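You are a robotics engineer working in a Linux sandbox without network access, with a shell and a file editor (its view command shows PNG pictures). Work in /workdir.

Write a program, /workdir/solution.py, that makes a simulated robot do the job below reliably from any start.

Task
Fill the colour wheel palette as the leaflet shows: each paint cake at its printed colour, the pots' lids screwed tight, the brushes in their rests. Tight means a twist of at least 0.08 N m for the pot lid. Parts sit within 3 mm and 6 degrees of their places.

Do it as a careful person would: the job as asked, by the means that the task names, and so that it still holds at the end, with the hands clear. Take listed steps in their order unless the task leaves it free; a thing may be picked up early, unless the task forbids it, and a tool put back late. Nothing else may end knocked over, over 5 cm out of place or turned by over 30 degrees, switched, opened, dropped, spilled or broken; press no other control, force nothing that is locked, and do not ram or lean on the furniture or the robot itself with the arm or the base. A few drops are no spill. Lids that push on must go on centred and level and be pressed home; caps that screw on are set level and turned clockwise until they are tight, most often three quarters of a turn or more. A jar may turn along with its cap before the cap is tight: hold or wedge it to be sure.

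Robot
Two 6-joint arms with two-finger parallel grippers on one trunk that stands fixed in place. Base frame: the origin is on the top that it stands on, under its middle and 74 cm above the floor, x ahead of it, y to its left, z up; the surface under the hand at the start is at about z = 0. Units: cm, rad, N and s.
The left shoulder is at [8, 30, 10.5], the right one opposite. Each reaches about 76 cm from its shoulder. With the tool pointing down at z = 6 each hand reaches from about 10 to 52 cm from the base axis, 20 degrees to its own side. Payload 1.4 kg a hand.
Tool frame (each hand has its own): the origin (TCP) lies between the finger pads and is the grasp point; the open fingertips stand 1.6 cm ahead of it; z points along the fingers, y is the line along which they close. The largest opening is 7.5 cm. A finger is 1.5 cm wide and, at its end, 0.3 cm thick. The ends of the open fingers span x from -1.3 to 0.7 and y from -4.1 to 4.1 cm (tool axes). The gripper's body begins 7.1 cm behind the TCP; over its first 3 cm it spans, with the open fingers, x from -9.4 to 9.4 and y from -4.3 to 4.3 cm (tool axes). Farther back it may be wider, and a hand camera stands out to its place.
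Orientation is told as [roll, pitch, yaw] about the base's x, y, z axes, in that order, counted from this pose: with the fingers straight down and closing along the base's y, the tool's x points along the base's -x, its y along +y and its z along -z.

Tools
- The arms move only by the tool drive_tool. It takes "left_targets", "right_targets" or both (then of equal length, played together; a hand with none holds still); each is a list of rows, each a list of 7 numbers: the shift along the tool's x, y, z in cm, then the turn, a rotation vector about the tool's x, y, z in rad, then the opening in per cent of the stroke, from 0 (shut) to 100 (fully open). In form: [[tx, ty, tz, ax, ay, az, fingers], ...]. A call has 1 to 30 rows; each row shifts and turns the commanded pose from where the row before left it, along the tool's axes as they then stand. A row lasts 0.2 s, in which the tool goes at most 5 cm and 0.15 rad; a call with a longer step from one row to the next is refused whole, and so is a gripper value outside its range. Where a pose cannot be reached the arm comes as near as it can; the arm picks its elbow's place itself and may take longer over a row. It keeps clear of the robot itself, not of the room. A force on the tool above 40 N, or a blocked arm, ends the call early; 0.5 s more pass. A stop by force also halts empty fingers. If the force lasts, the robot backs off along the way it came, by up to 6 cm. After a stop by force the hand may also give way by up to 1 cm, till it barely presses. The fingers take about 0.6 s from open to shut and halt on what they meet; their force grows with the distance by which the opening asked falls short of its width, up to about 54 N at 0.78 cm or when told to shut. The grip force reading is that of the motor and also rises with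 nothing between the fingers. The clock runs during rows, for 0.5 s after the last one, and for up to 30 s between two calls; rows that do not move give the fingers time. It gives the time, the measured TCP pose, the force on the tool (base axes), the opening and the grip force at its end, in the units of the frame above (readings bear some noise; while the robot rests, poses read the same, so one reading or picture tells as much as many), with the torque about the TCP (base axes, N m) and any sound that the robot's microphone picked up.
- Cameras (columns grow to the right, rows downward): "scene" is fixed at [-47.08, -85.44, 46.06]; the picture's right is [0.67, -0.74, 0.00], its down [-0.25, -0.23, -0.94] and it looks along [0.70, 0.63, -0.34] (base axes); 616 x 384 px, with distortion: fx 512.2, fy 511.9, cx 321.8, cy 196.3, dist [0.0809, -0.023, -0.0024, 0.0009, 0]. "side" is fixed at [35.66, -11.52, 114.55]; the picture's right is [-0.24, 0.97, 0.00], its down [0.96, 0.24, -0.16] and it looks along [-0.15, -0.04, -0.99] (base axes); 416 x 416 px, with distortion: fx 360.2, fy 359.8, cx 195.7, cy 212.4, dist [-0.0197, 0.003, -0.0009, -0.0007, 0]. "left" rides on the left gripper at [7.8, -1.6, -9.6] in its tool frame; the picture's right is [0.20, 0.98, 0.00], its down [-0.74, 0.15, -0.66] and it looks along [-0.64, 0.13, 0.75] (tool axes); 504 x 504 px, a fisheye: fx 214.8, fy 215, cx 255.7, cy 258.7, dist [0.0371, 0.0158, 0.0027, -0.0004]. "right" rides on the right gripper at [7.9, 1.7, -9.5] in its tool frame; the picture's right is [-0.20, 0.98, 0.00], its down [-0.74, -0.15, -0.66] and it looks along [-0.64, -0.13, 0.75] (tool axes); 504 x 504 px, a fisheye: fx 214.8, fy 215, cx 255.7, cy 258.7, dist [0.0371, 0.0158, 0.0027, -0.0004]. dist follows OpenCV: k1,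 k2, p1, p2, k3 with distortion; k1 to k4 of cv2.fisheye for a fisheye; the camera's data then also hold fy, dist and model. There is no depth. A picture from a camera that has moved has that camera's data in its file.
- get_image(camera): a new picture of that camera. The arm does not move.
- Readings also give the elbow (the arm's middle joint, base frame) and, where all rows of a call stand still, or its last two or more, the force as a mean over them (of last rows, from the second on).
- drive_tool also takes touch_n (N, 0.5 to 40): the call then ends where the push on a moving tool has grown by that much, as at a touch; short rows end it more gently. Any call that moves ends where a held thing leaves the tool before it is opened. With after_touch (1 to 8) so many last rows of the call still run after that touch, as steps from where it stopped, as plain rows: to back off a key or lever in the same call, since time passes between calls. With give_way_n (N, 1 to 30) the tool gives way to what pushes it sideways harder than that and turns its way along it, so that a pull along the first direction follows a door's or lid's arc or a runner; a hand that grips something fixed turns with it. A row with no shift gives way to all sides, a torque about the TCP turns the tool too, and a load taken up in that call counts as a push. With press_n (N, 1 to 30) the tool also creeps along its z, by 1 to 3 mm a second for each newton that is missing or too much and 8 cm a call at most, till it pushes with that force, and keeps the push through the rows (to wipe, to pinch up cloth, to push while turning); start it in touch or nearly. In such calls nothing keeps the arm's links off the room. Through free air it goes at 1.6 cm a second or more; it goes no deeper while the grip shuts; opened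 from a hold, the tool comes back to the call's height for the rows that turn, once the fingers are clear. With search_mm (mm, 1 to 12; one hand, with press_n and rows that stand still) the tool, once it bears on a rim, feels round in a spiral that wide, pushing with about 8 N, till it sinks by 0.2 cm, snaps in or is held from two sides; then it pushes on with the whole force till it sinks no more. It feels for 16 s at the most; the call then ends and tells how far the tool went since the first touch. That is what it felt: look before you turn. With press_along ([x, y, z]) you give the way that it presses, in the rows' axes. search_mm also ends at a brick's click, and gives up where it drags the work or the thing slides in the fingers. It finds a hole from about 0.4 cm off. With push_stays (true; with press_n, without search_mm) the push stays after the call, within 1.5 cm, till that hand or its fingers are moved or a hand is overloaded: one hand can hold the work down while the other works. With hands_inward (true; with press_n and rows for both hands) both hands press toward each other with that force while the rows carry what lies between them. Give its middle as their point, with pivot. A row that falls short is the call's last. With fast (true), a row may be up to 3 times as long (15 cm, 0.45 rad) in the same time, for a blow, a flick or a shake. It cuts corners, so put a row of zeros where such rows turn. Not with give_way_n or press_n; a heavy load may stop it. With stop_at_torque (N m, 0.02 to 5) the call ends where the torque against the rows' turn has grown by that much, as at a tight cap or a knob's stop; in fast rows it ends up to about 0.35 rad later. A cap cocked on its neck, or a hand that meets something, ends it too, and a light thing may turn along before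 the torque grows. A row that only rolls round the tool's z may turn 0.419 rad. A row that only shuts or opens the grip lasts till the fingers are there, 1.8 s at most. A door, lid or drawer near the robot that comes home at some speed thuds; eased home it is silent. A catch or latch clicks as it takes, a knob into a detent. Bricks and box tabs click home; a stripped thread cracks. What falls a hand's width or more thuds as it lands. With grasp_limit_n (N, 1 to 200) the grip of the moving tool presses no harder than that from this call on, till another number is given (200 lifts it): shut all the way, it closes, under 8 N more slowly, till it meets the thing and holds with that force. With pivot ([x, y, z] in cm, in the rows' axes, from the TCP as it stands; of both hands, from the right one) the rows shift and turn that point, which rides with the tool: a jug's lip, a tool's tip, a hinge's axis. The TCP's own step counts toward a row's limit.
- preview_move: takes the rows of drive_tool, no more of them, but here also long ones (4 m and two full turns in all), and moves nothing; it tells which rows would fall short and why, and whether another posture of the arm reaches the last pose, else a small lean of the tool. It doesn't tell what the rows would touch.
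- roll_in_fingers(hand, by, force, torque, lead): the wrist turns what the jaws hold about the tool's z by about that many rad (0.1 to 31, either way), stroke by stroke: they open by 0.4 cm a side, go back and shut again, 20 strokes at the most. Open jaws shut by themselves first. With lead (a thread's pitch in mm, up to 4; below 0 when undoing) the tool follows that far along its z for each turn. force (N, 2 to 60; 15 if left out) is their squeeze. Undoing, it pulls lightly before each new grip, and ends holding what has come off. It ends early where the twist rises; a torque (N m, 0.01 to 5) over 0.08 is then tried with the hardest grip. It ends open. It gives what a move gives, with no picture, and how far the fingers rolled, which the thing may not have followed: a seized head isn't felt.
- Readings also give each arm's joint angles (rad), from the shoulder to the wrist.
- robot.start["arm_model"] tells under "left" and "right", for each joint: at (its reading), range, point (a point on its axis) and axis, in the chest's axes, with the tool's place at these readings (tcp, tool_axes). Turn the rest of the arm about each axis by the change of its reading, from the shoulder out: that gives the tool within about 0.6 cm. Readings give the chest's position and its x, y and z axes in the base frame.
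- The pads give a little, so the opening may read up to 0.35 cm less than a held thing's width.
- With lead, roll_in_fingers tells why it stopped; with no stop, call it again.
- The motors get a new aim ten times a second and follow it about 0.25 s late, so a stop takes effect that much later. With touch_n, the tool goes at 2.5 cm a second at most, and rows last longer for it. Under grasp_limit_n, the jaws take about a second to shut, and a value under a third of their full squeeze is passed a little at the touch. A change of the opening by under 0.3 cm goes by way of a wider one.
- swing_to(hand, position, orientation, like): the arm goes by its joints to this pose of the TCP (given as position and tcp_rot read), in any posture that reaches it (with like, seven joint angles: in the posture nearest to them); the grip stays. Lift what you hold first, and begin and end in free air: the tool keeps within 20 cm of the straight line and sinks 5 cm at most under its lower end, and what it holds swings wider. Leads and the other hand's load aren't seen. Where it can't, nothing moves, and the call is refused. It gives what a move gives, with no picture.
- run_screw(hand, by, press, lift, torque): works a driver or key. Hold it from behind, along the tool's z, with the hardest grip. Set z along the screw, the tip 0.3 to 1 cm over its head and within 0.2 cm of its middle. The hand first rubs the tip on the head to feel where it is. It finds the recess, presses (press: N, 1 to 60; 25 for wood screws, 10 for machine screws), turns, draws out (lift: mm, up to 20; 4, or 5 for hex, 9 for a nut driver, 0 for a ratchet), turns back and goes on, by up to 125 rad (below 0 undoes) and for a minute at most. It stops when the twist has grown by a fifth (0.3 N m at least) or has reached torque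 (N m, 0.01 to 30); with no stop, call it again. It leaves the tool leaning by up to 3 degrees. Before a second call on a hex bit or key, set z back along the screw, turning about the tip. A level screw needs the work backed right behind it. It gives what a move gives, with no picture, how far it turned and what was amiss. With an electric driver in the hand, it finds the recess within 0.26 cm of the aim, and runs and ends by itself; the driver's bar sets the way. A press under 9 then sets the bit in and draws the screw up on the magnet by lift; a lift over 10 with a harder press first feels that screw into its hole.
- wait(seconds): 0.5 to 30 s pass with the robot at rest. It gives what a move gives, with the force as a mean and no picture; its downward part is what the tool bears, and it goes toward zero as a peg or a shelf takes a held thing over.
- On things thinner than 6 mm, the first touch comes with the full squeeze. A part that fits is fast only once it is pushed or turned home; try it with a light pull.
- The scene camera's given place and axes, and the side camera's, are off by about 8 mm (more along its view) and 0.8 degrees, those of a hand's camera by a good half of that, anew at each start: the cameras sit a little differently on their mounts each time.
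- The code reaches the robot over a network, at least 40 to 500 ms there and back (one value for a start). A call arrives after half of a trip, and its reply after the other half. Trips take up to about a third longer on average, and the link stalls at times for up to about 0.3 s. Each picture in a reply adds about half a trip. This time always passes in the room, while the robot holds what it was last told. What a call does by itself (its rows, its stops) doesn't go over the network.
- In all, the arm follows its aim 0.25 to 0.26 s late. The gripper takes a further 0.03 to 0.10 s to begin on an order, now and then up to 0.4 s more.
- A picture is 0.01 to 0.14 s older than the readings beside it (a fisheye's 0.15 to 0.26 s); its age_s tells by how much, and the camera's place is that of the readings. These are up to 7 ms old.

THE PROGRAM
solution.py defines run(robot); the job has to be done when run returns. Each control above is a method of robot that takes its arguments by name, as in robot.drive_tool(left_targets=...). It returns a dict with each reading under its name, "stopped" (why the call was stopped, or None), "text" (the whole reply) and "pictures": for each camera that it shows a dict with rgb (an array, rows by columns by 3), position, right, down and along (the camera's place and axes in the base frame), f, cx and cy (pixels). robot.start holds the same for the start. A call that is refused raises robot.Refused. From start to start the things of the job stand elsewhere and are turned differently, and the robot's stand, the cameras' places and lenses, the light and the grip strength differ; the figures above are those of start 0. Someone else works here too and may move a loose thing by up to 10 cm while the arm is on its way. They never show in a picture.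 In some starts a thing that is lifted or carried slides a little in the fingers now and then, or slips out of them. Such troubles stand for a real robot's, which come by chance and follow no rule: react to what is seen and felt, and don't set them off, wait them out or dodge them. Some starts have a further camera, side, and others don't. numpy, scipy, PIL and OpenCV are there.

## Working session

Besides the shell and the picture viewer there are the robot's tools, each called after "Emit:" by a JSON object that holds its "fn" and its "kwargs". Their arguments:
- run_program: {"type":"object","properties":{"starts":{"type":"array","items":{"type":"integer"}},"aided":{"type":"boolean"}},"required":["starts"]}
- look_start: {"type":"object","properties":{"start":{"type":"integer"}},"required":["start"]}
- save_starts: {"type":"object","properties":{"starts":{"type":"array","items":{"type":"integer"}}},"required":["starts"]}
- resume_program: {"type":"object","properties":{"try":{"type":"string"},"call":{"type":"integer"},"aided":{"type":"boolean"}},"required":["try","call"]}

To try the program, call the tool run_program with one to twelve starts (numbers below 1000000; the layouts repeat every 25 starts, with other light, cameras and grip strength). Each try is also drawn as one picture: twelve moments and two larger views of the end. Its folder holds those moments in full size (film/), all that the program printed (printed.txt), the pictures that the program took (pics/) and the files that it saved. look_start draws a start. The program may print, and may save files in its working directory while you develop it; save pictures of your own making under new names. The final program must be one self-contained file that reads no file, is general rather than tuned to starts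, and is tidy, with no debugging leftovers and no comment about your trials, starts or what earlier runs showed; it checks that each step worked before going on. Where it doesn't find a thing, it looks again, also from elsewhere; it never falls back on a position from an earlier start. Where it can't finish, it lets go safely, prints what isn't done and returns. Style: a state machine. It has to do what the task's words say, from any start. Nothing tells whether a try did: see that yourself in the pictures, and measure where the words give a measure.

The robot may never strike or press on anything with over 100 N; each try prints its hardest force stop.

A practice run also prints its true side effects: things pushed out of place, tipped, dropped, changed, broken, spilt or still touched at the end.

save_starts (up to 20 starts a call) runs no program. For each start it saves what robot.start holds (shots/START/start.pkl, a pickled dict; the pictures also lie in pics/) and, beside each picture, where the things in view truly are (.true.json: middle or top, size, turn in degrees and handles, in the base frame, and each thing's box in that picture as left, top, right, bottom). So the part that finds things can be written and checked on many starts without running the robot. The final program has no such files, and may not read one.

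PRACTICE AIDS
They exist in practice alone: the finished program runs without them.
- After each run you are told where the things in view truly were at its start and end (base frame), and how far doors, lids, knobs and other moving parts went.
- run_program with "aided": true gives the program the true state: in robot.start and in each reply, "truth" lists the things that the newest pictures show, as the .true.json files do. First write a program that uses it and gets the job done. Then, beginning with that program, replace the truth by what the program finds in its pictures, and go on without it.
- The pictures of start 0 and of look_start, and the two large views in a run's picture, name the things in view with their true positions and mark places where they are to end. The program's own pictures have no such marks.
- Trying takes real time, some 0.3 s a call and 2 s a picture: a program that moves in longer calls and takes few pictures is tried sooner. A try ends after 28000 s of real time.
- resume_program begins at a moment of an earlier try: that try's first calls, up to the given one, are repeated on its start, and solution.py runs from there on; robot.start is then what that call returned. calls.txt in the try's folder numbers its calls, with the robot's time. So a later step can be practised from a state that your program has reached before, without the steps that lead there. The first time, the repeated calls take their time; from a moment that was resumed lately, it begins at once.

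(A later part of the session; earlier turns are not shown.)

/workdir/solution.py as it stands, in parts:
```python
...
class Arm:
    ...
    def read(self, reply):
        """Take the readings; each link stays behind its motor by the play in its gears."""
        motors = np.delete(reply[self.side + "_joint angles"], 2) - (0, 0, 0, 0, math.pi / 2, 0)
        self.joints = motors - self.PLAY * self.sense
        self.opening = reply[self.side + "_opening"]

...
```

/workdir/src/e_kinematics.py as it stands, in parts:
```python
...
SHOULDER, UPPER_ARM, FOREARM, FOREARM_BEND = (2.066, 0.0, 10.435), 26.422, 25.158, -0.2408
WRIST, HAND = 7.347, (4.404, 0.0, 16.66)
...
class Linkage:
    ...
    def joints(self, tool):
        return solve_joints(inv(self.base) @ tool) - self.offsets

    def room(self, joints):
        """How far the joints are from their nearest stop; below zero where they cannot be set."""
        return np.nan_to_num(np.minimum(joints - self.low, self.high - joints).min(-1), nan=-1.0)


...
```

```bash
cd /workdir; cat src/h_finding.py src/i_parts.py src/j_scene.py src/k_plans.py
```

```text
# ------------------------------------------------------------------ finding the palette and the leaflet

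class Overhead:
    """A picture redrawn as from above, for things at one height."""

    STEP = 0.2

    def __init__(self, view, height, coarsest=0.3):
        steps = np.arange(-50, 50, self.STEP)
        rough = view.eye * (1, 1, 0) + np.stack(np.meshgrid(steps[::10], steps[::10], [height]), -1)[:, :, 0]
        seen = rough[self.usable(view, rough, coarsest)]
        low, high = (seen.min(0) - 3, seen.max(0) + 3) if len(seen) else (view.eye - 6, view.eye + 6)
        axes = [np.arange(low[k], high[k], self.STEP) for k in (0, 1)]
        self.points = np.stack(np.meshgrid(*axes, [height]), -1)[:, :, 0]
        self.shown = self.usable(view, self.points, coarsest)
        self.rgb = cv2.remap(view.rgb, view.pixels(self.points).astype(np.float32), None, cv2.INTER_LINEAR)

    @staticmethod
    def usable(view, points, coarsest):
        return view.shows(points) & (grain(view.eye, points) < coarsest)

    def offsets(self, reach):
        """A square of offsets as complex numbers, to draw a pattern on."""
        steps = self.STEP * np.arange(-round(reach / self.STEP), round(reach / self.STEP) + 1)
        return steps + 1j * steps[:, None]

    @staticmethod
    def match(field, pattern):
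        """The mean of a complex field times a pattern, round each point."""
        pattern = pattern / abs(pattern).sum()
        (a, b), (c, d) = [[cv2.filter2D(part.astype(np.float32), -1, piece.astype(np.float32))
                           for piece in (pattern.real, pattern.imag)] for part in (field.real, field.imag)]
        return a - d + 1j * (b + c)

    def peaks(self, score, least, apart, most):
        size = 2 * round(apart / self.STEP) + 1
        score = np.where(self.shown, score, 0).astype(np.float32)
        found = np.argwhere((score >= cv2.dilate(score, np.ones((size, size)))) & (score > least))
        return sorted(map(tuple, found), key=lambda at: -score[at])[:most]


def grain(eye, points):
    """The cm of table that a pixel covers."""
    rays = points - eye
    far = norm(rays)
    return far / 215 / np.sqrt(np.maximum(-rays[..., 2] / far, 1e-3))


def best_fit(view, shape, starts, slack, blockers=None, reach=6.0, keep=3):
    fits = [fit_shape(view, shape, start, slack, blockers, reach)
            for start in likeliest(view, shape, starts, blockers, keep)]
    return max(fits, key=lambda fit: fit.share * fit.count / (fit.count + 10))


PALETTE_SLACK = [2.0, 2.0, 1.0, 0.06, 0.06, 0.08]


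def is_palette(fit):
    return fit.share > 0.58 and fit.count > 120


def search_palette(view, blockers=None):
    """Find the palette anywhere in a picture, by the hues that go round its wheel."""
    above = Overhead(view, BOARD_TOP)
    hue = above.rgb @ np.exp(2j * math.pi * np.arange(3) / 3) / (above.rgb.sum(-1) + 30) * above.shown
    offsets = above.offsets(4.6)
    score = above.match(hue, np.conj(offsets) / (abs(offsets) + 1e-6) * (abs(abs(offsets) - 3.85) < 0.7))
    for at in above.peaks(abs(score), 0.05, 4.0, 2):
        wheel = flat(*above.points[at][:2], 0.0, -np.angle(score[at]) - 0.1)
        starts = spread_round(wheel, x=(1.2, 0.3), y=(1.2, 0.3), yaw=(0.3, 0.025)) @ flat(*-WHEEL)
        fit = best_fit(view, PALETTE, starts, PALETTE_SLACK, blockers, 9.0)
        if is_palette(fit):
            return fit
    return None


def follow_palette(view, place, blockers=None):
    """Find the palette near where it was, or else anywhere in the picture."""
    fit = fit_shape(view, PALETTE, place, PALETTE_SLACK, blockers, 6.0)
    if fit.share < 0.72:
        starts = spread_round(place, x=(2.4, 0.3), y=(2.4, 0.3), yaw=(0.06, 0.03))
        fit = max(fit, best_fit(view, PALETTE, starts, PALETTE_SLACK, blockers, 9.0), key=lambda f: f.share)
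    return fit if is_palette(fit) else search_palette(view, blockers)


def behind_palette(palette):
    """The middle of the palette's far edge, with y pointing away from the robot."""
    away = flat(0, 0, 0, 0.0 if palette[:2, 1] @ palette[:2, 3] > 0 else math.pi)
    return palette @ away @ flat(0, BOARD_HALF[1])


def search_leaflet(views, palette, farthest):
    """Find the leaflet that stands behind the palette; all pictures have their say."""
    place = behind_palette(palette) @ flat(0, 5.0)
    for ranges in (dict(x=(12, 6), y=(farthest, 0.25), yaw=(0.14, 0.02)), dict(x=(24, 0.25)),
                   dict(x=(0.6, 0.2), y=(0.6, 0.2), yaw=(0.03, 0.01))):
        starts = spread_round(place, **ranges)
        steps, shown = np.concatenate([edge_steps(view, LEAFLET, starts)[:2] for view in views], -1)
        score = (steps * shown).sum(1) / (shown.sum(1) + 60)
        place = starts[score.argmax()]
    return place if score.max() > 0.55 else None


# ------------------------------------------------------------------ finding the parts

def edge_field(above):
    """The direction of the edges in an overhead picture, as doubled angles, at most 1 long."""
    level = np.log(above.rgb + 15)
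    across, along = [cv2.Sobel(level, cv2.CV_32F, 1 - k, k) / 8 for k in (0, 1)]
    field = ((across + 1j * along) ** 2).sum(-1)
    return field / (cv2.dilate(abs(field), np.ones((3, 3))) + 0.001) * above.shown


def outline_guesses(view, kind, floor):
    """Poses at which a picture shows the outline of a part's top."""
    above = Overhead(view, floor + kind.height, 0.22)
    lines = kind.shape.lines[kind.shape.lines[:, 0, 2] > kind.height - 0.1]
    points, normals = lines[:, 0] @ (1, 1j, 0), lines[:, 2] @ (1, 1j, 0)
    field, offsets = edge_field(above), above.offsets(abs(points).max() + 0.4)
    yaws = np.radians(np.arange(0, 180, 12)) if kind is SPONGE else np.zeros(1)
    scores = []
    for spin in np.exp(1j * yaws):
        near = np.exp(-(abs(offsets[..., None] - spin * points) / 0.16) ** 2)
        scores.append(above.match(field, (near * np.conj(spin * normals) ** 2).sum(-1)).real)
    best = np.argmax(scores, 0)
    return [flat(*above.points[at][:2], floor, yaws[best[at]]) for at in above.peaks(np.max(scores, 0), 0.35, 1.5, 30)]


def brush_guesses(view, height):
    """Poses at which a picture shows a dark green bar."""
    above = Overhead(view, height, 0.22)
    red, green, blue = np.moveaxis(np.log(above.rgb + 12), -1, 0)
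    field = np.clip(green - 0.75 * red - 0.25 * blue, -0.2, 0.3) * above.shown
    offsets, yaws, scores = above.offsets(6.5), np.radians(np.arange(0, 180, 5)), []
    for spin in np.exp(-1j * yaws):
        along, across = abs((offsets * spin).real), abs((offsets * spin).imag)
        sides = [above.match(field, (along < 6) * ((across < 0.35) * 1.0 - (abs((offsets * spin).imag - s) < 0.35))).real
                 for s in (1.15, -1.15)]
        scores.append(np.minimum(*sides))
    best = np.argmax(scores, 0)
    return [flat(*above.points[at][:2], height, yaws[best[at]]) for at in above.peaks(np.max(scores, 0), 0.03, 1.4, 6)]


def refit(view, kind, place, blockers, rough=False):
    """Fit a part that rests at about the given pose."""
    if kind is BRUSH:
        starts = spread_round(place, x=(4.0, 0.25), yaw=(0.05, 0.025)) if rough else place[None]
        ends = [starts, starts @ flat(0, 0, 0, math.pi)][:1 + rough]
        return max([best_fit(view, kind.shape, s, [1.0, 0.25, 0.15, 0.001, 0.01, 0.08], blockers, 4.0, 1) for s in ends],
                   key=lambda fit: fit.share + bristle_sign(view, fit.place))
    starts = spread_round(place, yaw=(0.8, 0.1)) if rough and kind is POT else place[None]
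    return best_fit(view, kind.shape, starts, [0.5, 0.5, 0.1, 0.01, 0.01, 0.001 if kind.round else 0.2], blockers, 4.0, 1)


def bristle_sign(view, place):
    """How much less green a brush is at its ferrule than at the like place of its other end."""
    points = carry(place, np.outer(np.linspace(5.6, 8.0, 7), (1, 0, 0)) * np.array([1, -1])[:, None, None])
    red, green, _ = np.moveaxis(np.log(view.colours(view.pixels(points)) + 12), -1, 0)
    tint = np.where(view.shows(points), green - red, 0.08).mean(1)
    return tint[1] - tint[0]


def colour_of(view, kind, place, blockers):
    """A part's colour against that of the table round it: brightness, red over green, blue over green."""
    if kind is BRUSH:
        face = np.outer(np.linspace(-6, 4.5, 22), (1, 0, 0))
    else:
        radii, height = ((1.9, 2.05), 3.6) if kind is POT else ((0.4, 0.8, 1.15), kind.height)
        face = np.concatenate([outline(r, r, r)[0] for r in radii]) + height * UP
    aside = np.array([5.5, 7.0] if kind is BRUSH else [2.0, 3.0, 4.5]) + kind.width / 2
    ground = np.concatenate([outline(r, r, r, 0.8)[0] for r in aside]) + place[:3, 3] * (1, 1, 0)
    ground = view.colours(view.pixels(ground[view.shows(ground, 0.4) & ~blockers.hide(view.eye, ground, 0.3)])) + 8
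    wood = (ground[:, 0] > 1.08 * ground[:, 1]) & (ground[:, 1] > 1.05 * ground[:, 2])
    face = carry(place, face)
    face = view.colours(view.pixels(face[view.shows(face)])) + 8
    if len(face) < 8 or wood.sum() < max(8, 0.35 * len(wood)):
        return None
    red, green, blue = np.log(np.median(face, 0) / np.median(ground[wood], 0))
    return np.array([(red + green + blue) / 3, red - green, blue - green])


class Spot:
    """A loose part that was seen somewhere."""

    def __init__(self, kind, place, colour, coarse):
        self.kind, self.place, self.colour, self.coarse = kind, place, colour, coarse
        self.weight, self.trust = coarse ** -2, 1.0

    @property
    def middle(self):
        return carry(self.place, self.kind.middle)

    def solids(self):
        return self.kind.shape.solids_at(self.place)

    def unlike(self, name):
        return norm((self.colour - self.kind.colours[name]) / (0.2 if self.kind is CAKE else 0.3, 0.075, 0.075))

    def merge(self, other):
        if other.coarse < 1.4 * self.coarse:
            self.place, self.coarse = other.place, other.coarse
        self.colour = np.average([self.colour, other.colour], 0, [self.weight, other.weight])
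        self.weight, self.trust = self.weight + other.weight, min(self.trust + 1, 2.5)


def detect(view, blockers):
    """All parts that a picture shows standing on the table."""
    guesses = [(kind, place) for kind in (CAKE, LID, POT, DISH, SPONGE) for place in outline_guesses(view, kind, 0.0)]
    guesses += [(BRUSH, place) for place in brush_guesses(view, STAND_HEIGHT)]
    found, spots = [], []
    for kind, place in guesses:
        middle = carry(place, kind.middle)[None]
        colour = colour_of(view, kind, place, blockers)
        if colour is None or blockers.gap(middle)[0] < 1.0 or blockers.hide(view.eye, middle + 0.8 * UP)[0]:
            continue
        spot = Spot(kind, place, colour, grain(view.eye, middle[0]))
        if min(map(spot.unlike, kind.colours)) < 3.6:
            fit = refit(view, kind, place, blockers, True)
            if fit.share > 0.64 and fit.count > 30:
                spot.place = fit.place
                found.append((fit.share + 0.2 * (kind is POT), spot))
    for _, spot in sorted(found, key=lambda item: -item[0]):
        taken = Solids([item for other in spots for item in other.solids()])
        top = spot.place[:3, 3] + spot.kind.height * UP
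        if taken.gap(spot.middle[None])[0] > 0.8 and not taken.hide(view.eye, top[None], -0.2)[0]:
            spots.append(spot)
    return spots


# ------------------------------------------------------------------ what is known of the table

class Scene:
    """The palette, the leaflet and the parts, where they were last seen."""

    def __init__(self):
        self.palette = self.leaflet = self.stand = None
        self.parts, self.spots, self.cleared = kit(), [], []

    def furniture(self):
        items = list(FIXTURES)
        if self.palette is not None:
            items += PALETTE.solids_at(self.palette)
            if self.leaflet is None:
                for aside in (-14.0, 14.0):
                    items += LEAFLET.solids_at(behind_palette(self.palette) @ flat(aside, 1.0))
            else:
                items += LEAFLET.solids_at(self.leaflet)
            items.append((self.wall() @ flat(0, 10.0), 150.0, 10.0, 0.0, 0.0, 150.0))
        return items

    def wall(self):
        return behind_palette(self.palette) @ flat(0, 22.0) if self.leaflet is None else self.leaflet @ flat(0, 20.0)

    def seated(self, without=None, palette=None):
        palette = self.palette if palette is None else palette
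        return [item for part in self.parts if part.seated and part is not without
                for item in part.kind.shape.solids_at(palette @ part.seat)]

    def things(self, without=None):
        items = [] if self.stand is None else BRUSH_STAND.solids_at(self.stand)
        return items + self.seated(without) + [item for s in self.spots if s is not without for item in s.solids()]

    def observe(self, view, arms=()):
        """Bring the list of loose parts up to date with a picture."""
        fixed = self.furniture() + self.seated() + list(arms)
        found = detect(view, Solids(fixed))
        for old in list(self.spots):
            near = [new for new in found if Solids(old.solids()).gap(new.middle[None])[0] < 0.4]
            same = [new for new in near if new.kind is old.kind and norm(new.colour - old.colour) < 0.6]
            top = old.place[:3, 3] + old.kind.height * UP + np.r_[np.eye(3), -np.eye(3)] * (1.5, 1.5, 0)
            others = Solids(fixed + [item for s in self.spots if s is not old for item in s.solids()])
            if same:
                old.merge(same[0])
                found.remove(same[0])
            elif view.shows(top, 0.4).all() and not others.hide(view.eye, top, 0.5).any():
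                old.trust -= np.interp(grain(view.eye, old.middle), (0.1, 0.17), (1.3, 0.0))
            elif near:
                old.trust -= 0.5
        self.spots = [spot for spot in self.spots if spot.trust > 0] + found
        for a, b in itertools.combinations([s.place for s in self.spots if s.kind is BRUSH], 2):
            if abs(norm(a[:3, 3] - b[:3, 3]) - STAND_SPACING) < 0.8:
                self.stand = flat(*(a + b)[:2, 3] / 2, 0.0, yaw_of(a))

    def whereabouts(self):
        """Which spot each loose part most likely is."""
        parts = [part for part in self.parts if not part.seated]
        costs = np.array([[spot.unlike(part.name) - 0.3 * spot.trust - 0.01 * k if spot.kind is part.kind else 9.0
                           for k, spot in enumerate(self.spots)] for part in parts]).reshape(len(parts), len(self.spots))
        pairs = zip(*linear_sum_assignment(np.minimum(costs, 3.0)))
        return {parts[i]: self.spots[j] for i, j in pairs if costs[i, j] < 3.0}

    def table_points(self, step=4.0):
        """Points of the table at which a part may lie."""
        points = np.stack(np.meshgrid(np.arange(-24, 86, step), np.arange(-100, 60, step), [1.0]), -1).reshape(-1, 3)
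        reach = np.minimum(*[norm(points - Linkage(side).foot[:3, 3]) for side in SIDES])
        before_wall = carry(inv(self.wall()), points)[:, 1] < 0
        return points[(reach < 78) & before_wall & (Solids(self.furniture()).gap(points) > 0.6)]


# ------------------------------------------------------------------ choosing how to take and put a part

PITCHES = np.radians((0, 10, 20, 30, 38, 45, 50, -10, -20, -30))
PICK_ROOM, PUT_ROOM = 1.3, 0.7


def hover_for_pick(kind):
    return max(kind.height, 0.5) - kind.tips + 2.0


def hover_for_put(kind):
    return kind.rim + 1.0


def posture_costs(linkage, tools, hover, opening, solids):
    """How awkward each tool pose is: it has to be in reach and clear, also when raised to hover."""
    joints = np.array([linkage.joints(shifted(tools, rise * UP)) for rise in (0.3, hover)])
    room = linkage.room(joints).min(0)
    costs, able = np.full(room.shape, np.inf), room > 0.07
    body = Body(linkage, opening)
    gaps = body.gaps(joints[:, able], solids).min(0)
    gaps = np.where(body.radii > 1.3, gaps / 2 - 0.05, gaps)
    awkward = np.log1p(np.exp((0.7 - gaps) / 0.25).sum(-1) / 4) + 0.06 / room[able]
    costs[able] = np.where(gaps.min(-1) > 0.15, awkward + np.square(joints[0, able]) @ (0, 0, 0, 0, 0.6, 0.06), np.inf)
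    return costs


class Hand:
    """The ways in which one arm can hold a kind of part, among the given obstacles."""

    def __init__(self, arm, kind, solids):
        self.arm, self.kind, self.solids = arm, kind, solids
        ways = list(itertools.product(PITCHES, kind.ways))
        self.grips = np.array([kind.grip(*way) for way in ways])
        self.pitches, self.ways = np.array(ways).T
        self.widths = np.where(abs(np.sin(self.ways)) > 0.5, 2 * kind.hull[:, 0].max(), kind.width)

    def costs(self, place, hover, room):
        """For each grip and each turn of the part, what it costs to hold it at a place."""
        tools = place @ self.kind.turns @ self.grips[:, None]
        costs = np.zeros(tools.shape[:2])
        for width in set(self.widths):
            rows = self.widths == width
            costs[rows] = posture_costs(self.arm.linkage, tools[rows], hover, width + room, self.solids)
        return costs + (1.2 * self.pitches ** 2 + 0.3 * (self.widths - self.kind.width))[:, None]

    def pick_costs(self, place):
        return self.costs(place, hover_for_pick(self.kind), PICK_ROOM)

    def put_costs(self, place):
        return self.costs(place, hover_for_put(self.kind), PUT_ROOM)

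    def seat_costs(self, palette, part):
        """As put_costs, but the camera has to see the palette, and a lid has to turn on from there."""
        place = palette @ part.seat
        costs = self.put_costs(place) + 2.0 * self.pitches[:, None] ** 2
        cameras = place @ self.kind.turns @ self.grips[:, None] @ self.arm.linkage.mount
        points = carry(inv(cameras), carry(palette, PALETTE.lines[::20, 0]))
        seen = ((unit(points)[..., 2] > 0.5) & (unit(points)[..., 1] < 0.3)).mean(-1)
        costs += 0.25 / (seen + 0.01)
        if self.kind is LID:
            costs = np.mean([np.roll(costs, k, 1) for k in range(7)], 0) + 20 * self.pitches[:, None] ** 2
        return costs


class Move:
    """One arm takes a part from a place and puts it at another; both are turned to suit the grip."""

    def __init__(self, hand, source, pick_costs, goal, put_costs, final):
        totals = pick_costs.min(1) + put_costs.min(1)
        k = totals.argmin()
        self.arm, self.grip, self.width, self.way = hand.arm, hand.grips[k], hand.widths[k], hand.ways[k]
        self.source = source @ hand.kind.turns[pick_costs[k].argmin()]
        self.turn = hand.kind.turns[put_costs[k].argmin()]
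        self.goal, self.final, self.cost = goal @ self.turn, final, totals[k]


def free_places(scene, spot, near, count):
    """Places on the table, well clear of everything, where a part may be set down for a while."""
    known = [s.middle for s in scene.spots] + [Linkage(side).foot[:3, 3] for side in SIDES]
    known += list(carry(scene.palette, outline(*BOARD_HALF, 0.1, 8.0)[0])) + scene.cleared
    hull = cv2.convexHull(np.array(known, np.float32)[:, :2].copy())
    points = np.array([p for p in scene.table_points(2.0) if cv2.pointPolygonTest(hull, tuple(p[:2]), False) > 0])
    yaws = np.radians((0, 45, 90, 135) if spot.kind is BRUSH else (0,))
    places = np.concatenate([pose(points * (1, 1, 0) + spot.kind.floor * UP, about(2, yaw_of(spot.place) + yaw))
                             for yaw in yaws])
    gaps = Solids(scene.furniture() + scene.things(spot)).gap(carry(places, spot.kind.hull)).min(1)
    liking = np.minimum(gaps, 3.5) - 0.08 * np.mean([norm(places[:, :3, 3] - point) for point in near], 0)
    chosen = []
    for k in np.argsort(-liking):
        if gaps[k] > 1.8 and all(norm((places[k] - other)[:3] * (3, 3, 0, 1)).sum() > 4.5 for other in chosen):
            chosen.append(places[k])
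            if len(chosen) == count:
                break
    return chosen


def plan_move(scene, hands, part, spot, working):
    """The next move for a part: straight to its place, or first to where it is better taken from."""
    picks = [hand.pick_costs(spot.place) + 0.15 * (hand.arm is not working) for hand in hands]
    seats = [hand.seat_costs(scene.palette, part) for hand in hands]
    seat = scene.palette @ part.seat
    moves = [Move(hand, spot.place, pick, seat, put, True) for hand, pick, put in zip(hands, picks, seats)]
    bounds = min(pick.min() for pick in picks) + min(put.min() for put in seats) + 3.5
    if min(move.cost for move in moves) > bounds:
        takers = [hand.arm.linkage.base[:3, 3] for hand, costs in zip(hands * 2, picks + seats) if costs.min() < np.inf]
        for place in free_places(scene, spot, takers + [spot.middle], 16):
            onward = min(Move(hand, place, hand.pick_costs(place), seat, put, True).cost
                         for hand, put in zip(hands, seats) if put.min() < np.inf)
            for hand, pick in zip(hands, picks):
                if pick.min() < np.inf and onward < np.inf:
                    moves.append(Move(hand, spot.place, pick, place, hand.put_costs(place), False))
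                    moves[-1].cost += onward + 0.5
    return min(moves, key=lambda move: move.cost)
```

```bash
cd /workdir; cat dev/hooks.py dev/x_first.py dev/lib.py dev/mock.py dev/mont.py dev/geo.py
```

```text
import pickle as _pk, time as _tm, traceback as _tb, copy as _cp
class Logged:
    def __init__(s,r): s._r=r; s.log=[]; s.start=r.start; s.Refused=r.Refused; s.n=0; s.t=0; s.log.append(('start',{},s._cl(r.start)))
    def _cl(s,r): return {k:(v if k!='pictures' else {c:{a:b for a,b in p.items() if a!='rgb'} for c,p in v.items()}) for k,v in r.items()}
    def __getattr__(s,n):
        f=getattr(s._r,n)
        def g(**kw):
            t=_tm.time(); r=f(**kw); s.n+=1; s.t=r.get('time_s',s.t); s.log.append((n,kw,s._cl(r)|{'real':_tm.time()-t,'at':t,'n':s.n})); return r
        return g
def _snap(job):
    def pl(x):
        if isinstance(x,Kind): return ('kind',[k for k in 'CAKE DISH SPONGE BRUSH POT LID'.split() if globals()[k] is x][0])
        if isinstance(x,Arm): return ('arm',x.side)
        return x
    ob=lambda o:None if o is None else {k:(_cp.deepcopy(pl(v)) if k!='under' else None) for k,v in o.__dict__.items()}
    sc=job.scene
    return dict(palette=sc.palette,leaflet=sc.leaflet,stand=sc.stand,cleared=list(sc.cleared),parts=[ob(p) for p in sc.parts],spots=[ob(s) for s in sc.spots],
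        arms={s:{k:_cp.deepcopy(pl(v)) for k,v in a.__dict__.items() if k not in('robot','nominal','linkage')}|dict(lens=a.linkage.lens,errors=a.linkage.errors) for s,a in job.arms.items()},
        arm=job.arm.side,part=None if job.part is None else sc.parts.index(job.part),spot=ob(job.spot),spot_i=sc.spots.index(job.spot) if job.spot in sc.spots else None,move=ob(job.move),local=job.palette,looks=job.looks,
        points=job.points if _snap.first else None,unseen=None if job.unseen is None else job.unseen.astype('f2'))
_snap.first=True
_STATES='find_palette calibrate find_leaflet take_stock search choose_part reach grasp carry align insert release set_down check screw recover finish'.split()+globals().get('_MORE',[])
def run(robot):
    robot=Logged(robot);job=Job(robot);t=_tm.time();tr=open('trace.txt','w')
    def T(*a): print(robot.n,round(robot.t),*a,file=tr,flush=True)
    globals()['_T']=T
    np.set_printoptions(precision=3,suppress=True,linewidth=200)
    for name in _STATES:
        def wrap(name=name,f=getattr(job,name)):
            robot.log.append(('state',dict(name=name,n=robot.n,snap=_snap(job)),None));_snap.first=job.points is None
            T(name,job.part and job.part.name,job.arm.side)
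            try: r=f()
            except Exception as e: T('   !!',repr(e));raise
            if name=='check': T('   verdict',job.part.name,*job.verdict)
            if name=='choose_part' and r==job.reach: T('   plan',job.part.name,job.move.arm.side,'final',job.move.final,'cost',round(job.move.cost,1),'pitch',round(math.degrees(math.asin((flat(0,0,0,-job.move.way)@job.move.grip)[0,2]))),job.spot.middle)
            if name=='grasp': T('   opening',job.arm.opening,between(inv(job.move.grip),job.arm.hold))
            return r
        setattr(job,name,wrap)
    look=Arm.look
    def lk(arm):
        v=look(arm);robot.log.append(('view',dict(side=arm.side,joints=arm.joints,opening=arm.opening,hold=_cp.deepcopy(arm.hold) if arm.kind else None,n=robot.n),None));return v
    Arm.look=lk
    drive=Arm.drive
    def dr(arm,rows,**k):
        q0=arm.joints
        try: return drive(arm,rows,**k)
        finally: robot.log.append(('note',dict(side=arm.side,q0=q0,q=arm.joints,aim=arm.aim,sense=arm.sense,leads=arm.leads.copy(),n=robot.n),None))
    Arm.drive=dr
    settle=Arm.settle
    def st(arm,goal,point,*a,**k):
        b=between(goal,arm.tool@point);n=robot.n;settle(arm,goal,point,*a,**k);T('   settle',b[:3],'->',between(goal,arm.tool@point),robot.n-n)
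    Arm.settle=st
    sl,sp=job.see_load,job.see_palette
    def see_load(view):
        h=job.arm.hold;r=sl(view);T('   load',between(h,job.arm.hold));return r
    def see_palette(view,*a):
        p=job.scene.palette;r=sp(view,*a);T('   palette',between(p,r),'' if job.arm.kind is None else between(r@job.part.seat@job.move.turn,view.tool@job.arm.hold));return r
    job.see_load,job.see_palette=see_load,see_palette
    try:
        if '_prepare' in globals(): _prepare(job)
        job.run()
    except Exception: _tb.print_exc()
    finally:
        _pk.dump(robot.log,open('log.pkl','wb'))
        print('real',round(_tm.time()-t),'cpu',round(_tm.process_time()),'calls',robot.n,'pics',sum(n=='get_image' for n,_,_ in robot.log))


def _prepare(job):
    keep=[p for p in job.scene.parts if p.name in('pink','red','white','dish','sponge','brush','pot','lid')]
    for p in job.scene.parts:
        if p not in keep: p.setbacks=99
import sys,glob,pickle,json,time; sys.path.insert(0,'/workdir/dev')
for _f in sorted(glob.glob('/workdir/src/[a-z]_*.py')): exec(compile(open(_f).read(),_f,'exec'))
import geo
from mont import mont
from xlib import rpy
np.set_printoptions(linewidth=200,suppress=True,precision=3)
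def draw(v,items,box=None,s=2,gam=.8):
    x0,y0,x1,y1=box or (0,0,504,340)
    im=cv2.resize((255*(np.clip(v.rgb,0,255)[max(y0,0):y1,max(x0,0):x1,::-1]/255)**gam).astype('u1'),None,fx=s,fy=s,interpolation=cv2.INTER_CUBIC)
    for sh,T in items:
        P=carry(T,sh.edges(carry(inv(T),v.eye))[:,0])
        for u in v.pixels(P): cv2.circle(im,tuple(((u-[max(x0,0),max(y0,0)]+.5)*s-.5).round().astype(int).tolist()),1 if s>=2 else 0,(0,0,255),-1)
    return im
def around(v,p,r=45):
    u=v.pixels(np.array(p,float)).astype(int); return (u[0]-r,u[1]-r,u[0]+r,u[1]+r)
def rawviews(run):
    L=pickle.load(open(run+'/log.pkl','rb'));fs=[f for f in sorted(glob.glob(run+'/pics/*.png')) if '/000_' not in f];out=[];last=L[0][2];K={s:Linkage(s) for s in SIDES}
    for n,kw,r in L:
        if n in('drive_tool','wait','roll_in_fingers'): last=r
        if n=='get_image':
            p=geo.load(fs[len(out)]);s=kw['camera']
            v=View(p,s,K[s],K[s].joints(reading_pose(last,s)),last[s+'_opening']);v.read=last;v.pic=p;v.file=fs[len(out)];out.append(v)
    return L[0][2],out,K
def allviews(run):
    tr,Tp,L=pickle.load(open('/workdir/dev/all.pkl','rb'))[run];out=[]
    for d in L: v=View.__new__(View);v.__dict__.update(d);out.append(v)
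    return tr,Tp,out
def look(v,p,half=4.5,n=400,gam=.7,items=(),raw=True):
    p=np.array(p,float);z=unit(p-v.eye);x=unit(np.cross(z,UP));y=np.cross(z,x);g=np.linspace(-half,half,n)
    uv=v.pixels(p+g[None,:,None]*x+g[:,None,None]*y).astype('f4')
    im=cv2.remap(np.asarray(v.pic['rgb'],'f4') if raw else v.rgb,uv,None,cv2.INTER_LANCZOS4);im=(255*(np.clip(im,0,255)[...,::-1]/255)**gam).astype('u1').copy()
    for sh,T in items:
        P=carry(T,sh.edges(carry(inv(T),v.eye))[:,0] if hasattr(sh,'edges') else sh)-v.eye;P=P*(norm(p-v.eye)/(P@z))[:,None]
        for a,b in zip(P@x,P@y): cv2.circle(im,(int(round((a+half)/2/half*(n-1))),int(round((b+half)/2/half*(n-1)))),1,(0,0,255),-1)
    return im
def save(ims,cols=4): mont(ims,'/workdir/v/a.png',cols)
def ortho(v,T,x0,x1,y0,y1,z,s=40,gam=.7,grid=1):
    a,b=np.meshgrid(np.arange(x0,x1,1/s),np.arange(y1,y0,-1/s));P=carry(T,np.stack([a,b,a*0+z],-1))
    im=cv2.remap(np.asarray(v.pic['rgb'],'f4'),v.pixels(P).astype('f4'),None,cv2.INTER_LANCZOS4);im=(255*(np.clip(im,0,255)[...,::-1]/255)**gam).astype('u1').copy()
    if grid:
        for x in range(math.ceil(x0),math.ceil(x1),grid):
            cv2.putText(im,str(x),(int((x-x0)*s)-6,12),0,.4,(0,0,255),1)
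            for y in range(math.ceil(y0),math.ceil(y1),grid): cv2.circle(im,(int((x-x0)*s),int((y1-y)*s)),1,(0,0,255),-1)
        for y in range(math.ceil(y0),math.ceil(y1),grid): cv2.putText(im,str(y),(0,int((y1-y)*s)+4),0,.4,(0,0,255),1)
    return im
def jobviews(run):
    run='/workdir/runs/'+run;st,V,K=rawviews(run);J=pickle.load(open(run+'/job.pkl','rb'))
    for s in K: K[s].lens=J['link'][s][0];K[s].set_errors(J['link'][s][1])
    for v in V: v.aim(K[v.side])
    sc=Scene();sc.palette=J['palette'];sc.leaflet=J['leaflet']
    L=pickle.load(open(run+'/log.pkl','rb'));tr={}
    for n,kw,r in L:
        for t in (r or {}).get('truth',[]): tr[t['name'],tuple(t['centre'])]=t
    return sc,V,K,list(tr.values())
import lib
from lib import *
import p1,copy,io,contextlib
from multiprocessing import Pool
class Mock:
    class Refused(Exception): pass
    def __init__(s):
        s.start=p1.R.start;s.K={k:Linkage(k) for k in SIDES};s.cmd={k:reading_pose(s.start,k) for k in SIDES};s.q={k:s.K[k].joints(s.cmd[k]) for k in SIDES};s.op={k:7.5 for k in SIDES};s.t=0;s.n=0;s.pics=0;s.rng=np.random.default_rng(0)
    def drive_tool(s,**kw):
        side='left' if 'left_targets' in kw else 'right';rows=kw[side+'_targets'];assert 1<=len(rows)<=30
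        for r in rows:
            assert norm(np.array(r[:3]))<=5 and norm(np.array(r[3:6]))<=.15 and np.isfinite(r).all(),r
            s.cmd[side]=nudged(s.cmd[side],np.array(r[:6]));a=s.K[side].joints(s.cmd[side]);assert s.K[side].room(a)>-.01,a
            d=Arm.FRICTION*.9+Arm.SCATTER*s.rng.normal(size=6)*.8+.002;s.q[side]=np.clip(s.q[side],a-d,a+d)
            s.op[side]=r[6]*.075 if r[6]>0 else s.job.move.width-.1
        s.t+=.2*len(rows)+.75;s.n+=1
        T=s.K[side].tool(s.q[side]);e=Rotation.from_matrix(T[:3,:3]@TOOL_DOWN).as_euler('xyz')
        return {'stopped':None,side+'_joint angles':np.insert(s.q[side]+(0,0,0,0,math.pi/2,0),2,0).tolist(),side+'_opening':s.op[side],side+'_position':T[:3,3],side+'_tcp_rot':e}
    def get_image(s,camera): s.pics+=1;return s.start
lib.refit=lambda v,k,p,*a,**kw:Fit(p,1,100)
lib.fit_shape=lambda v,s,p,*a,**kw:Fit(p,1,200)
lib.follow_palette=lambda v,p,*a,**kw:Fit(p,1,200)
Scene.observe=lambda *a:None
def one(i):
    j0=p1.mk(i);R=Mock();job=Job(R);R.job=job;job.scene=j0.scene;t=time.time();job.looks=99
    job.find_palette=job.take_stock;o=io.StringIO()
    with contextlib.redirect_stdout(o if __name__=="__main__" else sys.stdout):
        try: job.run()
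        except Exception: import traceback;print(traceback.format_exc()[-900:])
    print(i,'cpu',round(time.time()-t),'sim',round(R.t),'calls',R.n,'pics',R.pics,o.getvalue().replace('\n',' | '),flush=True)
if __name__=='__main__':
    Pool(2).map(one,[int(a) for a in sys.argv[1:]],1)
import sys,cv2,numpy as np
def mont(ims,out,cols=3):
    h=max(i.shape[0] for i in ims);w=max(i.shape[1] for i in ims)
    ims=[cv2.copyMakeBorder(i if i.ndim==3 else cv2.cvtColor(i,cv2.COLOR_GRAY2BGR),0,h-i.shape[0],0,w-i.shape[1],cv2.BORDER_CONSTANT) for i in ims]
    while len(ims)%cols: ims.append(np.zeros_like(ims[0]))
    cv2.imwrite(out,np.vstack([np.hstack(ims[i:i+cols]) for i in range(0,len(ims),cols)]))
if __name__=='__main__':
    out,cols,sc=sys.argv[1],int(sys.argv[2]),float(sys.argv[3]); ims=[]
    for f in sys.argv[4:]:
        im=cv2.resize(cv2.imread(f),None,fx=sc,fy=sc,interpolation=cv2.INTER_CUBIC if sc>1 else cv2.INTER_AREA); cv2.putText(im,f.split('/')[-1][:-4],(3,14),0,.5,(0,255,255),1); ims.append(im)
    mont(ims,out,cols)
import numpy as np, cv2, json, pickle, glob
from scipy.spatial.transform import Rotation as Rot
def load(png):
    d=json.load(open(png.replace('.png','.json')))
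    for k in ('position','right','down','along','dist'): d[k]=np.array(d[k],float)
    d['rgb']=cv2.imread(png)[:,:,::-1].copy(); return d
def Rof(p): return np.array([p['right'],p['down'],p['along']]).T
def K(p): return np.array([[p['f'],0,p['cx']],[0,p['fy'],p['cy']],[0,0,1.]])
def rays(p,uv):
    uv=np.array(uv,float).reshape(-1,1,2)
    if p['model']=='fisheye': n=cv2.fisheye.undistortPoints(uv,K(p),p['dist'])
    else: n=cv2.undistortPoints(uv,K(p),p['dist'])
    n=n.reshape(-1,2); d=np.c_[n,np.ones(len(n))]@Rof(p).T
    return d/np.linalg.norm(d,axis=1)[:,None]
def onz(p,uv,z):
    d=rays(p,uv); return p['position']+d*((z-p['position'][2])/d[:,2])[:,None]
def tri(obs):
    A=np.zeros((3,3));b=np.zeros(3)
    for p,uv in obs:
        d=rays(p,uv)[0];M=np.eye(3)-np.outer(d,d);A+=M;b+=M@p['position']
    return np.linalg.solve(A,b)
def truth(i):
    th={}
    for f in glob.glob(f'/workdir/shots/{i}/pics/*.true.json'):
        for t in json.load(open(f))['things']: th[(t['name'],tuple(t['centre']))]=t
    return list(th.values())
def proj(p,P):
    c=(np.asarray(P,float)-p['position'])@Rof(p)
    r=np.hypot(c[...,0],c[...,1])+1e-12
    if p['model']=='fisheye':
        t=np.arctan2(r,c[...,2]);k=p['dist'];t2=t*t
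        s=t*(1+t2*(k[0]+t2*(k[1]+t2*(k[2]+t2*k[3]))))/r
        return np.stack([p['cx']+p['f']*c[...,0]*s,p['cy']+p['fy']*c[...,1]*s],-1)
    x=c[...,0]/c[...,2];y=c[...,1]/c[...,2];k=p['dist'];r2=x*x+y*y;s=1+r2*(k[0]+r2*(k[1]+r2*k[4]))
    return np.stack([p['cx']+p['f']*(x*s+2*k[2]*x*y+k[3]*(r2+2*x*x)),p['cy']+p['fy']*(y*s+k[2]*(r2+2*y*y)+2*k[3]*x*y)],-1)
def plane(p,o,u,v,w,h,s):
    a,b=np.meshgrid(np.arange(0,w,1/s),np.arange(0,h,1/s))
    uv=proj(p,np.array(o)+a[...,None]*np.array(u)+b[...,None]*np.array(v)).astype(np.float32)
    return cv2.remap(p['rgb'][:,:,::-1],uv[...,0],uv[...,1],cv2.INTER_CUBIC)
```

```bash
cd /workdir; python - <<'E'
import re
p='src/e_kinematics.py';s=open(p).read()
s=s.replace('''        """How far the joints are from their nearest stop; below zero where they cannot be set."""
        return np.nan_to_num(np.minimum(joints - self.low, self.high - joints).min(-1), nan=-1.0)
''','''        """How far the joints are from a stop, or the wrist from the arm's axis; below zero if they can't be set."""
        leans = np.cumsum(joints[..., 1:4], -1) + (0.0, FOREARM_BEND, 0.0)
        outward = np.sin(leans) @ (UPPER_ARM, FOREARM, WRIST) + SHOULDER[0]
        stops = np.minimum(joints - self.low, self.high - joints).min(-1)
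        return np.nan_to_num(np.minimum(stops, (outward - 4.0) / 20.0), nan=-1.0)
''')
open(p,'w').write(s)
E
cd dev; OMP_NUM_THREADS=1 timeout 500 python mock.py 2 0; cd ..; cat src/[a-z]_*.py dev/x_first.py dev/hooks.py > solution.py; python -c "import ast;ast.parse(open('/workdir/solution.py').read())"
```

```text
0 cpu 6 sim 482 calls 226 pics 80 the palette is filled | 
2 cpu 21 sim 442 calls 209 pics 72 sponge: no hand can take it to its place | sponge: no hand can take it to its place | sponge: no hand can take it to its place | not done: sponge, brush | 
```

Emit:
{"fn": "run_program", "kwargs": {"starts": [100,101,119,120], "aided": true}}

```text
start 100: the program ran to its end; ended at 116 s after 45 calls; force stops 0; side effects: none; picture: runs/010_start100/film.png
truly, at the start (base frame, cm): colour wheel palette middle [31.7, -18.6, 1.3], turned -88.0 degrees; yellow paint cake middle [44.3, 13.0, 0.9], turned 129.0 degrees; orange paint cake middle [29.4, 6.1, 0.9], turned -100.0 degrees; red paint cake middle [13.3, -38.4, 0.9], turned -7.0 degrees; pink paint cake middle [24.4, 23.9, 0.9], turned 141.0 degrees; purple paint cake middle [15.5, 21.6, 0.9], turned -1.0 degrees; blue paint cake middle [14.9, 11.1, 0.9], turned 111.0 degrees; teal paint cake middle [22.0, -45.0, 0.9], turned 97.0 degrees; green paint cake middle [13.3, -49.4, 0.9], turned 43.0 degrees; white paint cake middle [37.2, 2.8, 0.9], turned -62.0 degrees; black paint cake middle [37.4, 10.0, 0.9], turned 84.0 degrees; brown paint cake middle [23.0, 15.2, 0.9], turned -107.0 degrees; grey paint cake middle [10.5, -4.7, 0.9], turned -102.0 degrees; mixing dish middle [47.2, 4.7, 1.0], turned -122.0 degrees; water pot middle [31.4, -44.6, 2.5], turned -94.0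 degrees; water pot middle [34.0, -51.2, 2.5], turned -87.0 degrees
truly, at the end (base frame, cm): colour wheel palette middle [31.7, -18.6, 1.3], turned -88.0 degrees; yellow paint cake middle [44.3, 13.0, 0.9], turned 129.0 degrees; orange paint cake middle [29.4, 6.1, 0.9], turned -100.0 degrees; red paint cake middle [13.3, -38.4, 0.9], turned -7.0 degrees; pink paint cake middle [24.4, 23.9, 0.9], turned 141.0 degrees; purple paint cake middle [15.5, 21.6, 0.9], turned -1.0 degrees; blue paint cake middle [14.9, 11.1, 0.9], turned 111.0 degrees; teal paint cake middle [22.0, -45.0, 0.9], turned 97.0 degrees; green paint cake middle [13.3, -49.4, 0.9], turned 43.0 degrees; white paint cake middle [37.2, 2.8, 0.9], turned -62.0 degrees; black paint cake middle [37.4, 10.0, 0.9], turned 84.0 degrees; brown paint cake middle [23.0, 15.2, 0.9], turned -107.0 degrees; grey paint cake middle [10.5, -4.7, 0.9], turned -102.0 degrees; mixing dish middle [47.2, 4.7, 1.0], turned -122.0 degrees; water pot middle [31.4, -44.6, 2.5], turned -94.0 degrees; water pot middle [34.0, -51.2, 2.5], turned -87.0 degrees
looking round: the left camera does not make out the palette
Traceback (most recent call last):
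  File "solution.py", line 1889, in run
    job.run()
    ~~~~~~~^^
  File "solution.py", line 1481, in run
    state = state()
  File "solution.py", line 1860, in wrap
    try: r=f()
           ~^^
  File "solution.py", line 1573, in calibrate
    raise Setback("the %s camera does not make out the palette" % arm.side)
<run_path>.Setback: the left camera does not make out the palette
real 171 cpu 17 calls 45 pics 21

start 101: the program ran to its end; ended at 119 s after 44 calls; force stops 0; side effects: none; picture: runs/010_start101/film.png
truly, at the start (base frame, cm): colour wheel palette middle [36.3, -18.8, 1.3], turned -89.0 degrees; yellow paint cake middle [34.5, 11.2, 0.9], turned -86.0 degrees; orange paint cake middle [19.2, 5.3, 0.9], turned 122.0 degrees; red paint cake middle [21.3, -46.8, 0.9], turned -77.0 degrees; pink paint cake middle [24.3, 21.6, 0.9], turned -64.0 degrees; purple paint cake middle [11.1, 11.4, 0.9], turned 12.0 degrees; blue paint cake middle [27.9, 2.5, 0.9], turned -66.0 degrees; teal paint cake middle [28.0, -52.4, 0.9], turned 78.0 degrees; green paint cake middle [15.1, -52.2, 0.9], turned -94.0 degrees; white paint cake middle [42.2, 8.9, 0.9], turned -101.0 degrees; black paint cake middle [45.1, 16.4, 0.9], turned -72.0 degrees; brown paint cake middle [23.3, 13.9, 0.9], turned -90.0 degrees; grey paint cake middle [12.3, -9.3, 0.9], turned 69.0 degrees; mixing dish middle [57.1, 15.8, 1.0], turned 159.0 degrees; water pot middle [28.1, -44.4, 2.5], turned -77.0 degrees; water pot middle [12.7, -44.3, 2.5], turned -87.0 degrees
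truly, at the end (base frame, cm): colour wheel palette middle [36.3, -18.8, 1.3], turned -89.0 degrees; yellow paint cake middle [34.5, 11.2, 0.9], turned -86.0 degrees; orange paint cake middle [19.2, 5.3, 0.9], turned 122.0 degrees; red paint cake middle [21.3, -46.8, 0.9], turned -77.0 degrees; pink paint cake middle [24.3, 21.6, 0.9], turned -64.0 degrees; purple paint cake middle [11.1, 11.4, 0.9], turned 12.0 degrees; blue paint cake middle [27.9, 2.5, 0.9], turned -66.0 degrees; teal paint cake middle [28.0, -52.4, 0.9], turned 78.0 degrees; green paint cake middle [15.1, -52.2, 0.9], turned -94.0 degrees; white paint cake middle [42.2, 8.9, 0.9], turned -101.0 degrees; black paint cake middle [45.1, 16.4, 0.9], turned -72.0 degrees; brown paint cake middle [23.3, 13.9, 0.9], turned -90.0 degrees; grey paint cake middle [12.3, -9.3, 0.9], turned 69.0 degrees; mixing dish middle [57.1, 15.8, 1.0], turned 159.0 degrees; water pot middle [28.1, -44.4, 2.5], turned -77.0 degrees; water pot middle [12.7, -44.3, 2.5], turned -87.0 degrees
looking round: the left camera does not make out the palette
Traceback (most recent call last):
  File "solution.py", line 1889, in run
    job.run()
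    ~~~~~~~^^
  File "solution.py", line 1481, in run
    state = state()
  File "solution.py", line 1860, in wrap
    try: r=f()
           ~^^
  File "solution.py", line 1573, in calibrate
    raise Setback("the %s camera does not make out the palette" % arm.side)
<run_path>.Setback: the left camera does not make out the palette
real 174 cpu 19 calls 44 pics 21

start 119: the program ran to its end; ended at 123 s after 45 calls; force stops 0; side effects: none; picture: runs/010_start119/film.png
truly, at the start (base frame, cm): colour wheel palette middle [35.2, -17.6, 1.3], turned -94.0 degrees; yellow paint cake middle [45.3, 3.9, 0.9], turned -81.0 degrees; orange paint cake middle [39.9, 10.5, 0.9], turned -72.0 degrees; red paint cake middle [20.7, -49.4, 0.9], turned 94.0 degrees; pink paint cake middle [27.4, 17.4, 0.9], turned -78.0 degrees; purple paint cake middle [8.2, 7.0, 0.9], turned 9.0 degrees; blue paint cake middle [22.9, 8.0, 0.9], turned -86.0 degrees; teal paint cake middle [15.4, -40.6, 0.9], turned 179.0 degrees; green paint cake middle [33.3, -65.5, 0.9], turned -122.0 degrees; white paint cake middle [32.3, 5.6, 0.9], turned 93.0 degrees; black paint cake middle [41.9, 19.1, 0.9], turned 42.0 degrees; brown paint cake middle [14.7, -0.1, 0.9], turned -87.0 degrees; grey paint cake middle [16.1, 11.4, 0.9], turned -151.0 degrees; mixing dish middle [21.1, 27.4, 1.0], turned 43.0 degrees; water pot middle [25.1, -40.4, 2.5], turned -99.0 degrees; water pot middle [27.6, -51.6, 2.5], turned -103.0 degrees
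truly, at the end (base frame, cm): colour wheel palette middle [35.2, -17.6, 1.3], turned -94.0 degrees; yellow paint cake middle [45.3, 3.9, 0.9], turned -81.0 degrees; orange paint cake middle [39.9, 10.5, 0.9], turned -72.0 degrees; red paint cake middle [20.7, -49.4, 0.9], turned 94.0 degrees; pink paint cake middle [27.4, 17.4, 0.9], turned -78.0 degrees; purple paint cake middle [8.2, 7.0, 0.9], turned 9.0 degrees; blue paint cake middle [22.9, 8.0, 0.9], turned -86.0 degrees; teal paint cake middle [15.4, -40.6, 0.9], turned 179.0 degrees; green paint cake middle [33.3, -65.5, 0.9], turned -122.0 degrees; white paint cake middle [32.3, 5.6, 0.9], turned 93.0 degrees; black paint cake middle [41.9, 19.1, 0.9], turned 42.0 degrees; brown paint cake middle [14.7, -0.1, 0.9], turned -87.0 degrees; grey paint cake middle [16.1, 11.4, 0.9], turned -151.0 degrees; mixing dish middle [21.1, 27.4, 1.0], turned 43.0 degrees; water pot middle [25.1, -40.4, 2.5], turned -99.0 degrees; water pot middle [27.6, -51.6, 2.5], turned -103.0 degrees
looking round: the left camera does not make out the palette
Traceback (most recent call last):
  File "solution.py", line 1889, in run
    job.run()
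    ~~~~~~~^^
  File "solution.py", line 1481, in run
    state = state()
  File "solution.py", line 1860, in wrap
    try: r=f()
           ~^^
  File "solution.py", line 1573, in calibrate
    raise Setback("the %s camera does not make out the palette" % arm.side)
<run_path>.Setback: the left camera does not make out the palette
real 176 cpu 18 calls 45 pics 21

start 120: the program ran to its end; ended at 125 s after 48 calls; force stops 0; side effects: none; picture: runs/010_start120/film.png
truly, at the start (base frame, cm): colour wheel palette middle [31.3, -14.5, 1.3], turned 87.0 degrees; yellow paint cake middle [35.4, 17.8, 0.9], turned -34.0 degrees; orange paint cake middle [16.6, 8.6, 0.9], turned -111.0 degrees; red paint cake middle [18.4, -37.0, 0.9], turned 13.0 degrees; pink paint cake middle [34.3, 26.4, 0.9], turned -91.0 degrees; purple paint cake middle [24.2, 30.2, 0.9], turned -97.0 degrees; blue paint cake middle [13.1, 16.4, 0.9], turned -99.0 degrees; teal paint cake middle [19.3, -45.2, 0.9], turned -140.0 degrees; green paint cake middle [10.5, -47.1, 0.9], turned -47.0 degrees; white paint cake middle [30.3, 10.4, 0.9], turned 46.0 degrees; black paint cake middle [22.7, 23.1, 0.9], turned 120.0 degrees; brown paint cake middle [29.2, 17.6, 0.9], turned -83.0 degrees; grey paint cake middle [22.6, 14.6, 0.9], turned -99.0 degrees; mixing dish middle [44.3, 27.1, 1.0], turned 15.0 degrees; water pot middle [26.8, -36.8, 2.5], turned -74.0 degrees; water pot middle [29.3, -53.0, 2.5], turned 127.0 degrees
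truly, at the end (base frame, cm): colour wheel palette middle [31.3, -14.5, 1.3], turned 87.0 degrees; yellow paint cake middle [35.4, 17.8, 0.9], turned -34.0 degrees; orange paint cake middle [16.6, 8.6, 0.9], turned -111.0 degrees; red paint cake middle [18.4, -37.0, 0.9], turned 13.0 degrees; pink paint cake middle [34.3, 26.4, 0.9], turned -91.0 degrees; purple paint cake middle [24.2, 30.2, 0.9], turned -97.0 degrees; blue paint cake middle [13.1, 16.4, 0.9], turned -99.0 degrees; teal paint cake middle [19.3, -45.2, 0.9], turned -140.0 degrees; green paint cake middle [10.5, -47.1, 0.9], turned -47.0 degrees; white paint cake middle [30.3, 10.4, 0.9], turned 46.0 degrees; black paint cake middle [22.7, 23.1, 0.9], turned 120.0 degrees; brown paint cake middle [29.2, 17.6, 0.9], turned -83.0 degrees; grey paint cake middle [22.6, 14.6, 0.9], turned -99.0 degrees; mixing dish middle [44.3, 27.1, 1.0], turned 15.0 degrees; water pot middle [26.8, -36.8, 2.5], turned -74.0 degrees; water pot middle [29.3, -53.0, 2.5], turned 127.0 degrees
looking round: the left camera does not make out the palette
Traceback (most recent call last):
  File "solution.py", line 1889, in run
    job.run()
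    ~~~~~~~^^
  File "solution.py", line 1481, in run
    state = state()
  File "solution.py", line 1860, in wrap
    try: r=f()
           ~^^
  File "solution.py", line 1573, in calibrate
    raise Setback("the %s camera does not make out the palette" % arm.side)
<run_path>.Setback: the left camera does not make out the palette
real 183 cpu 19 calls 48 pics 21
```

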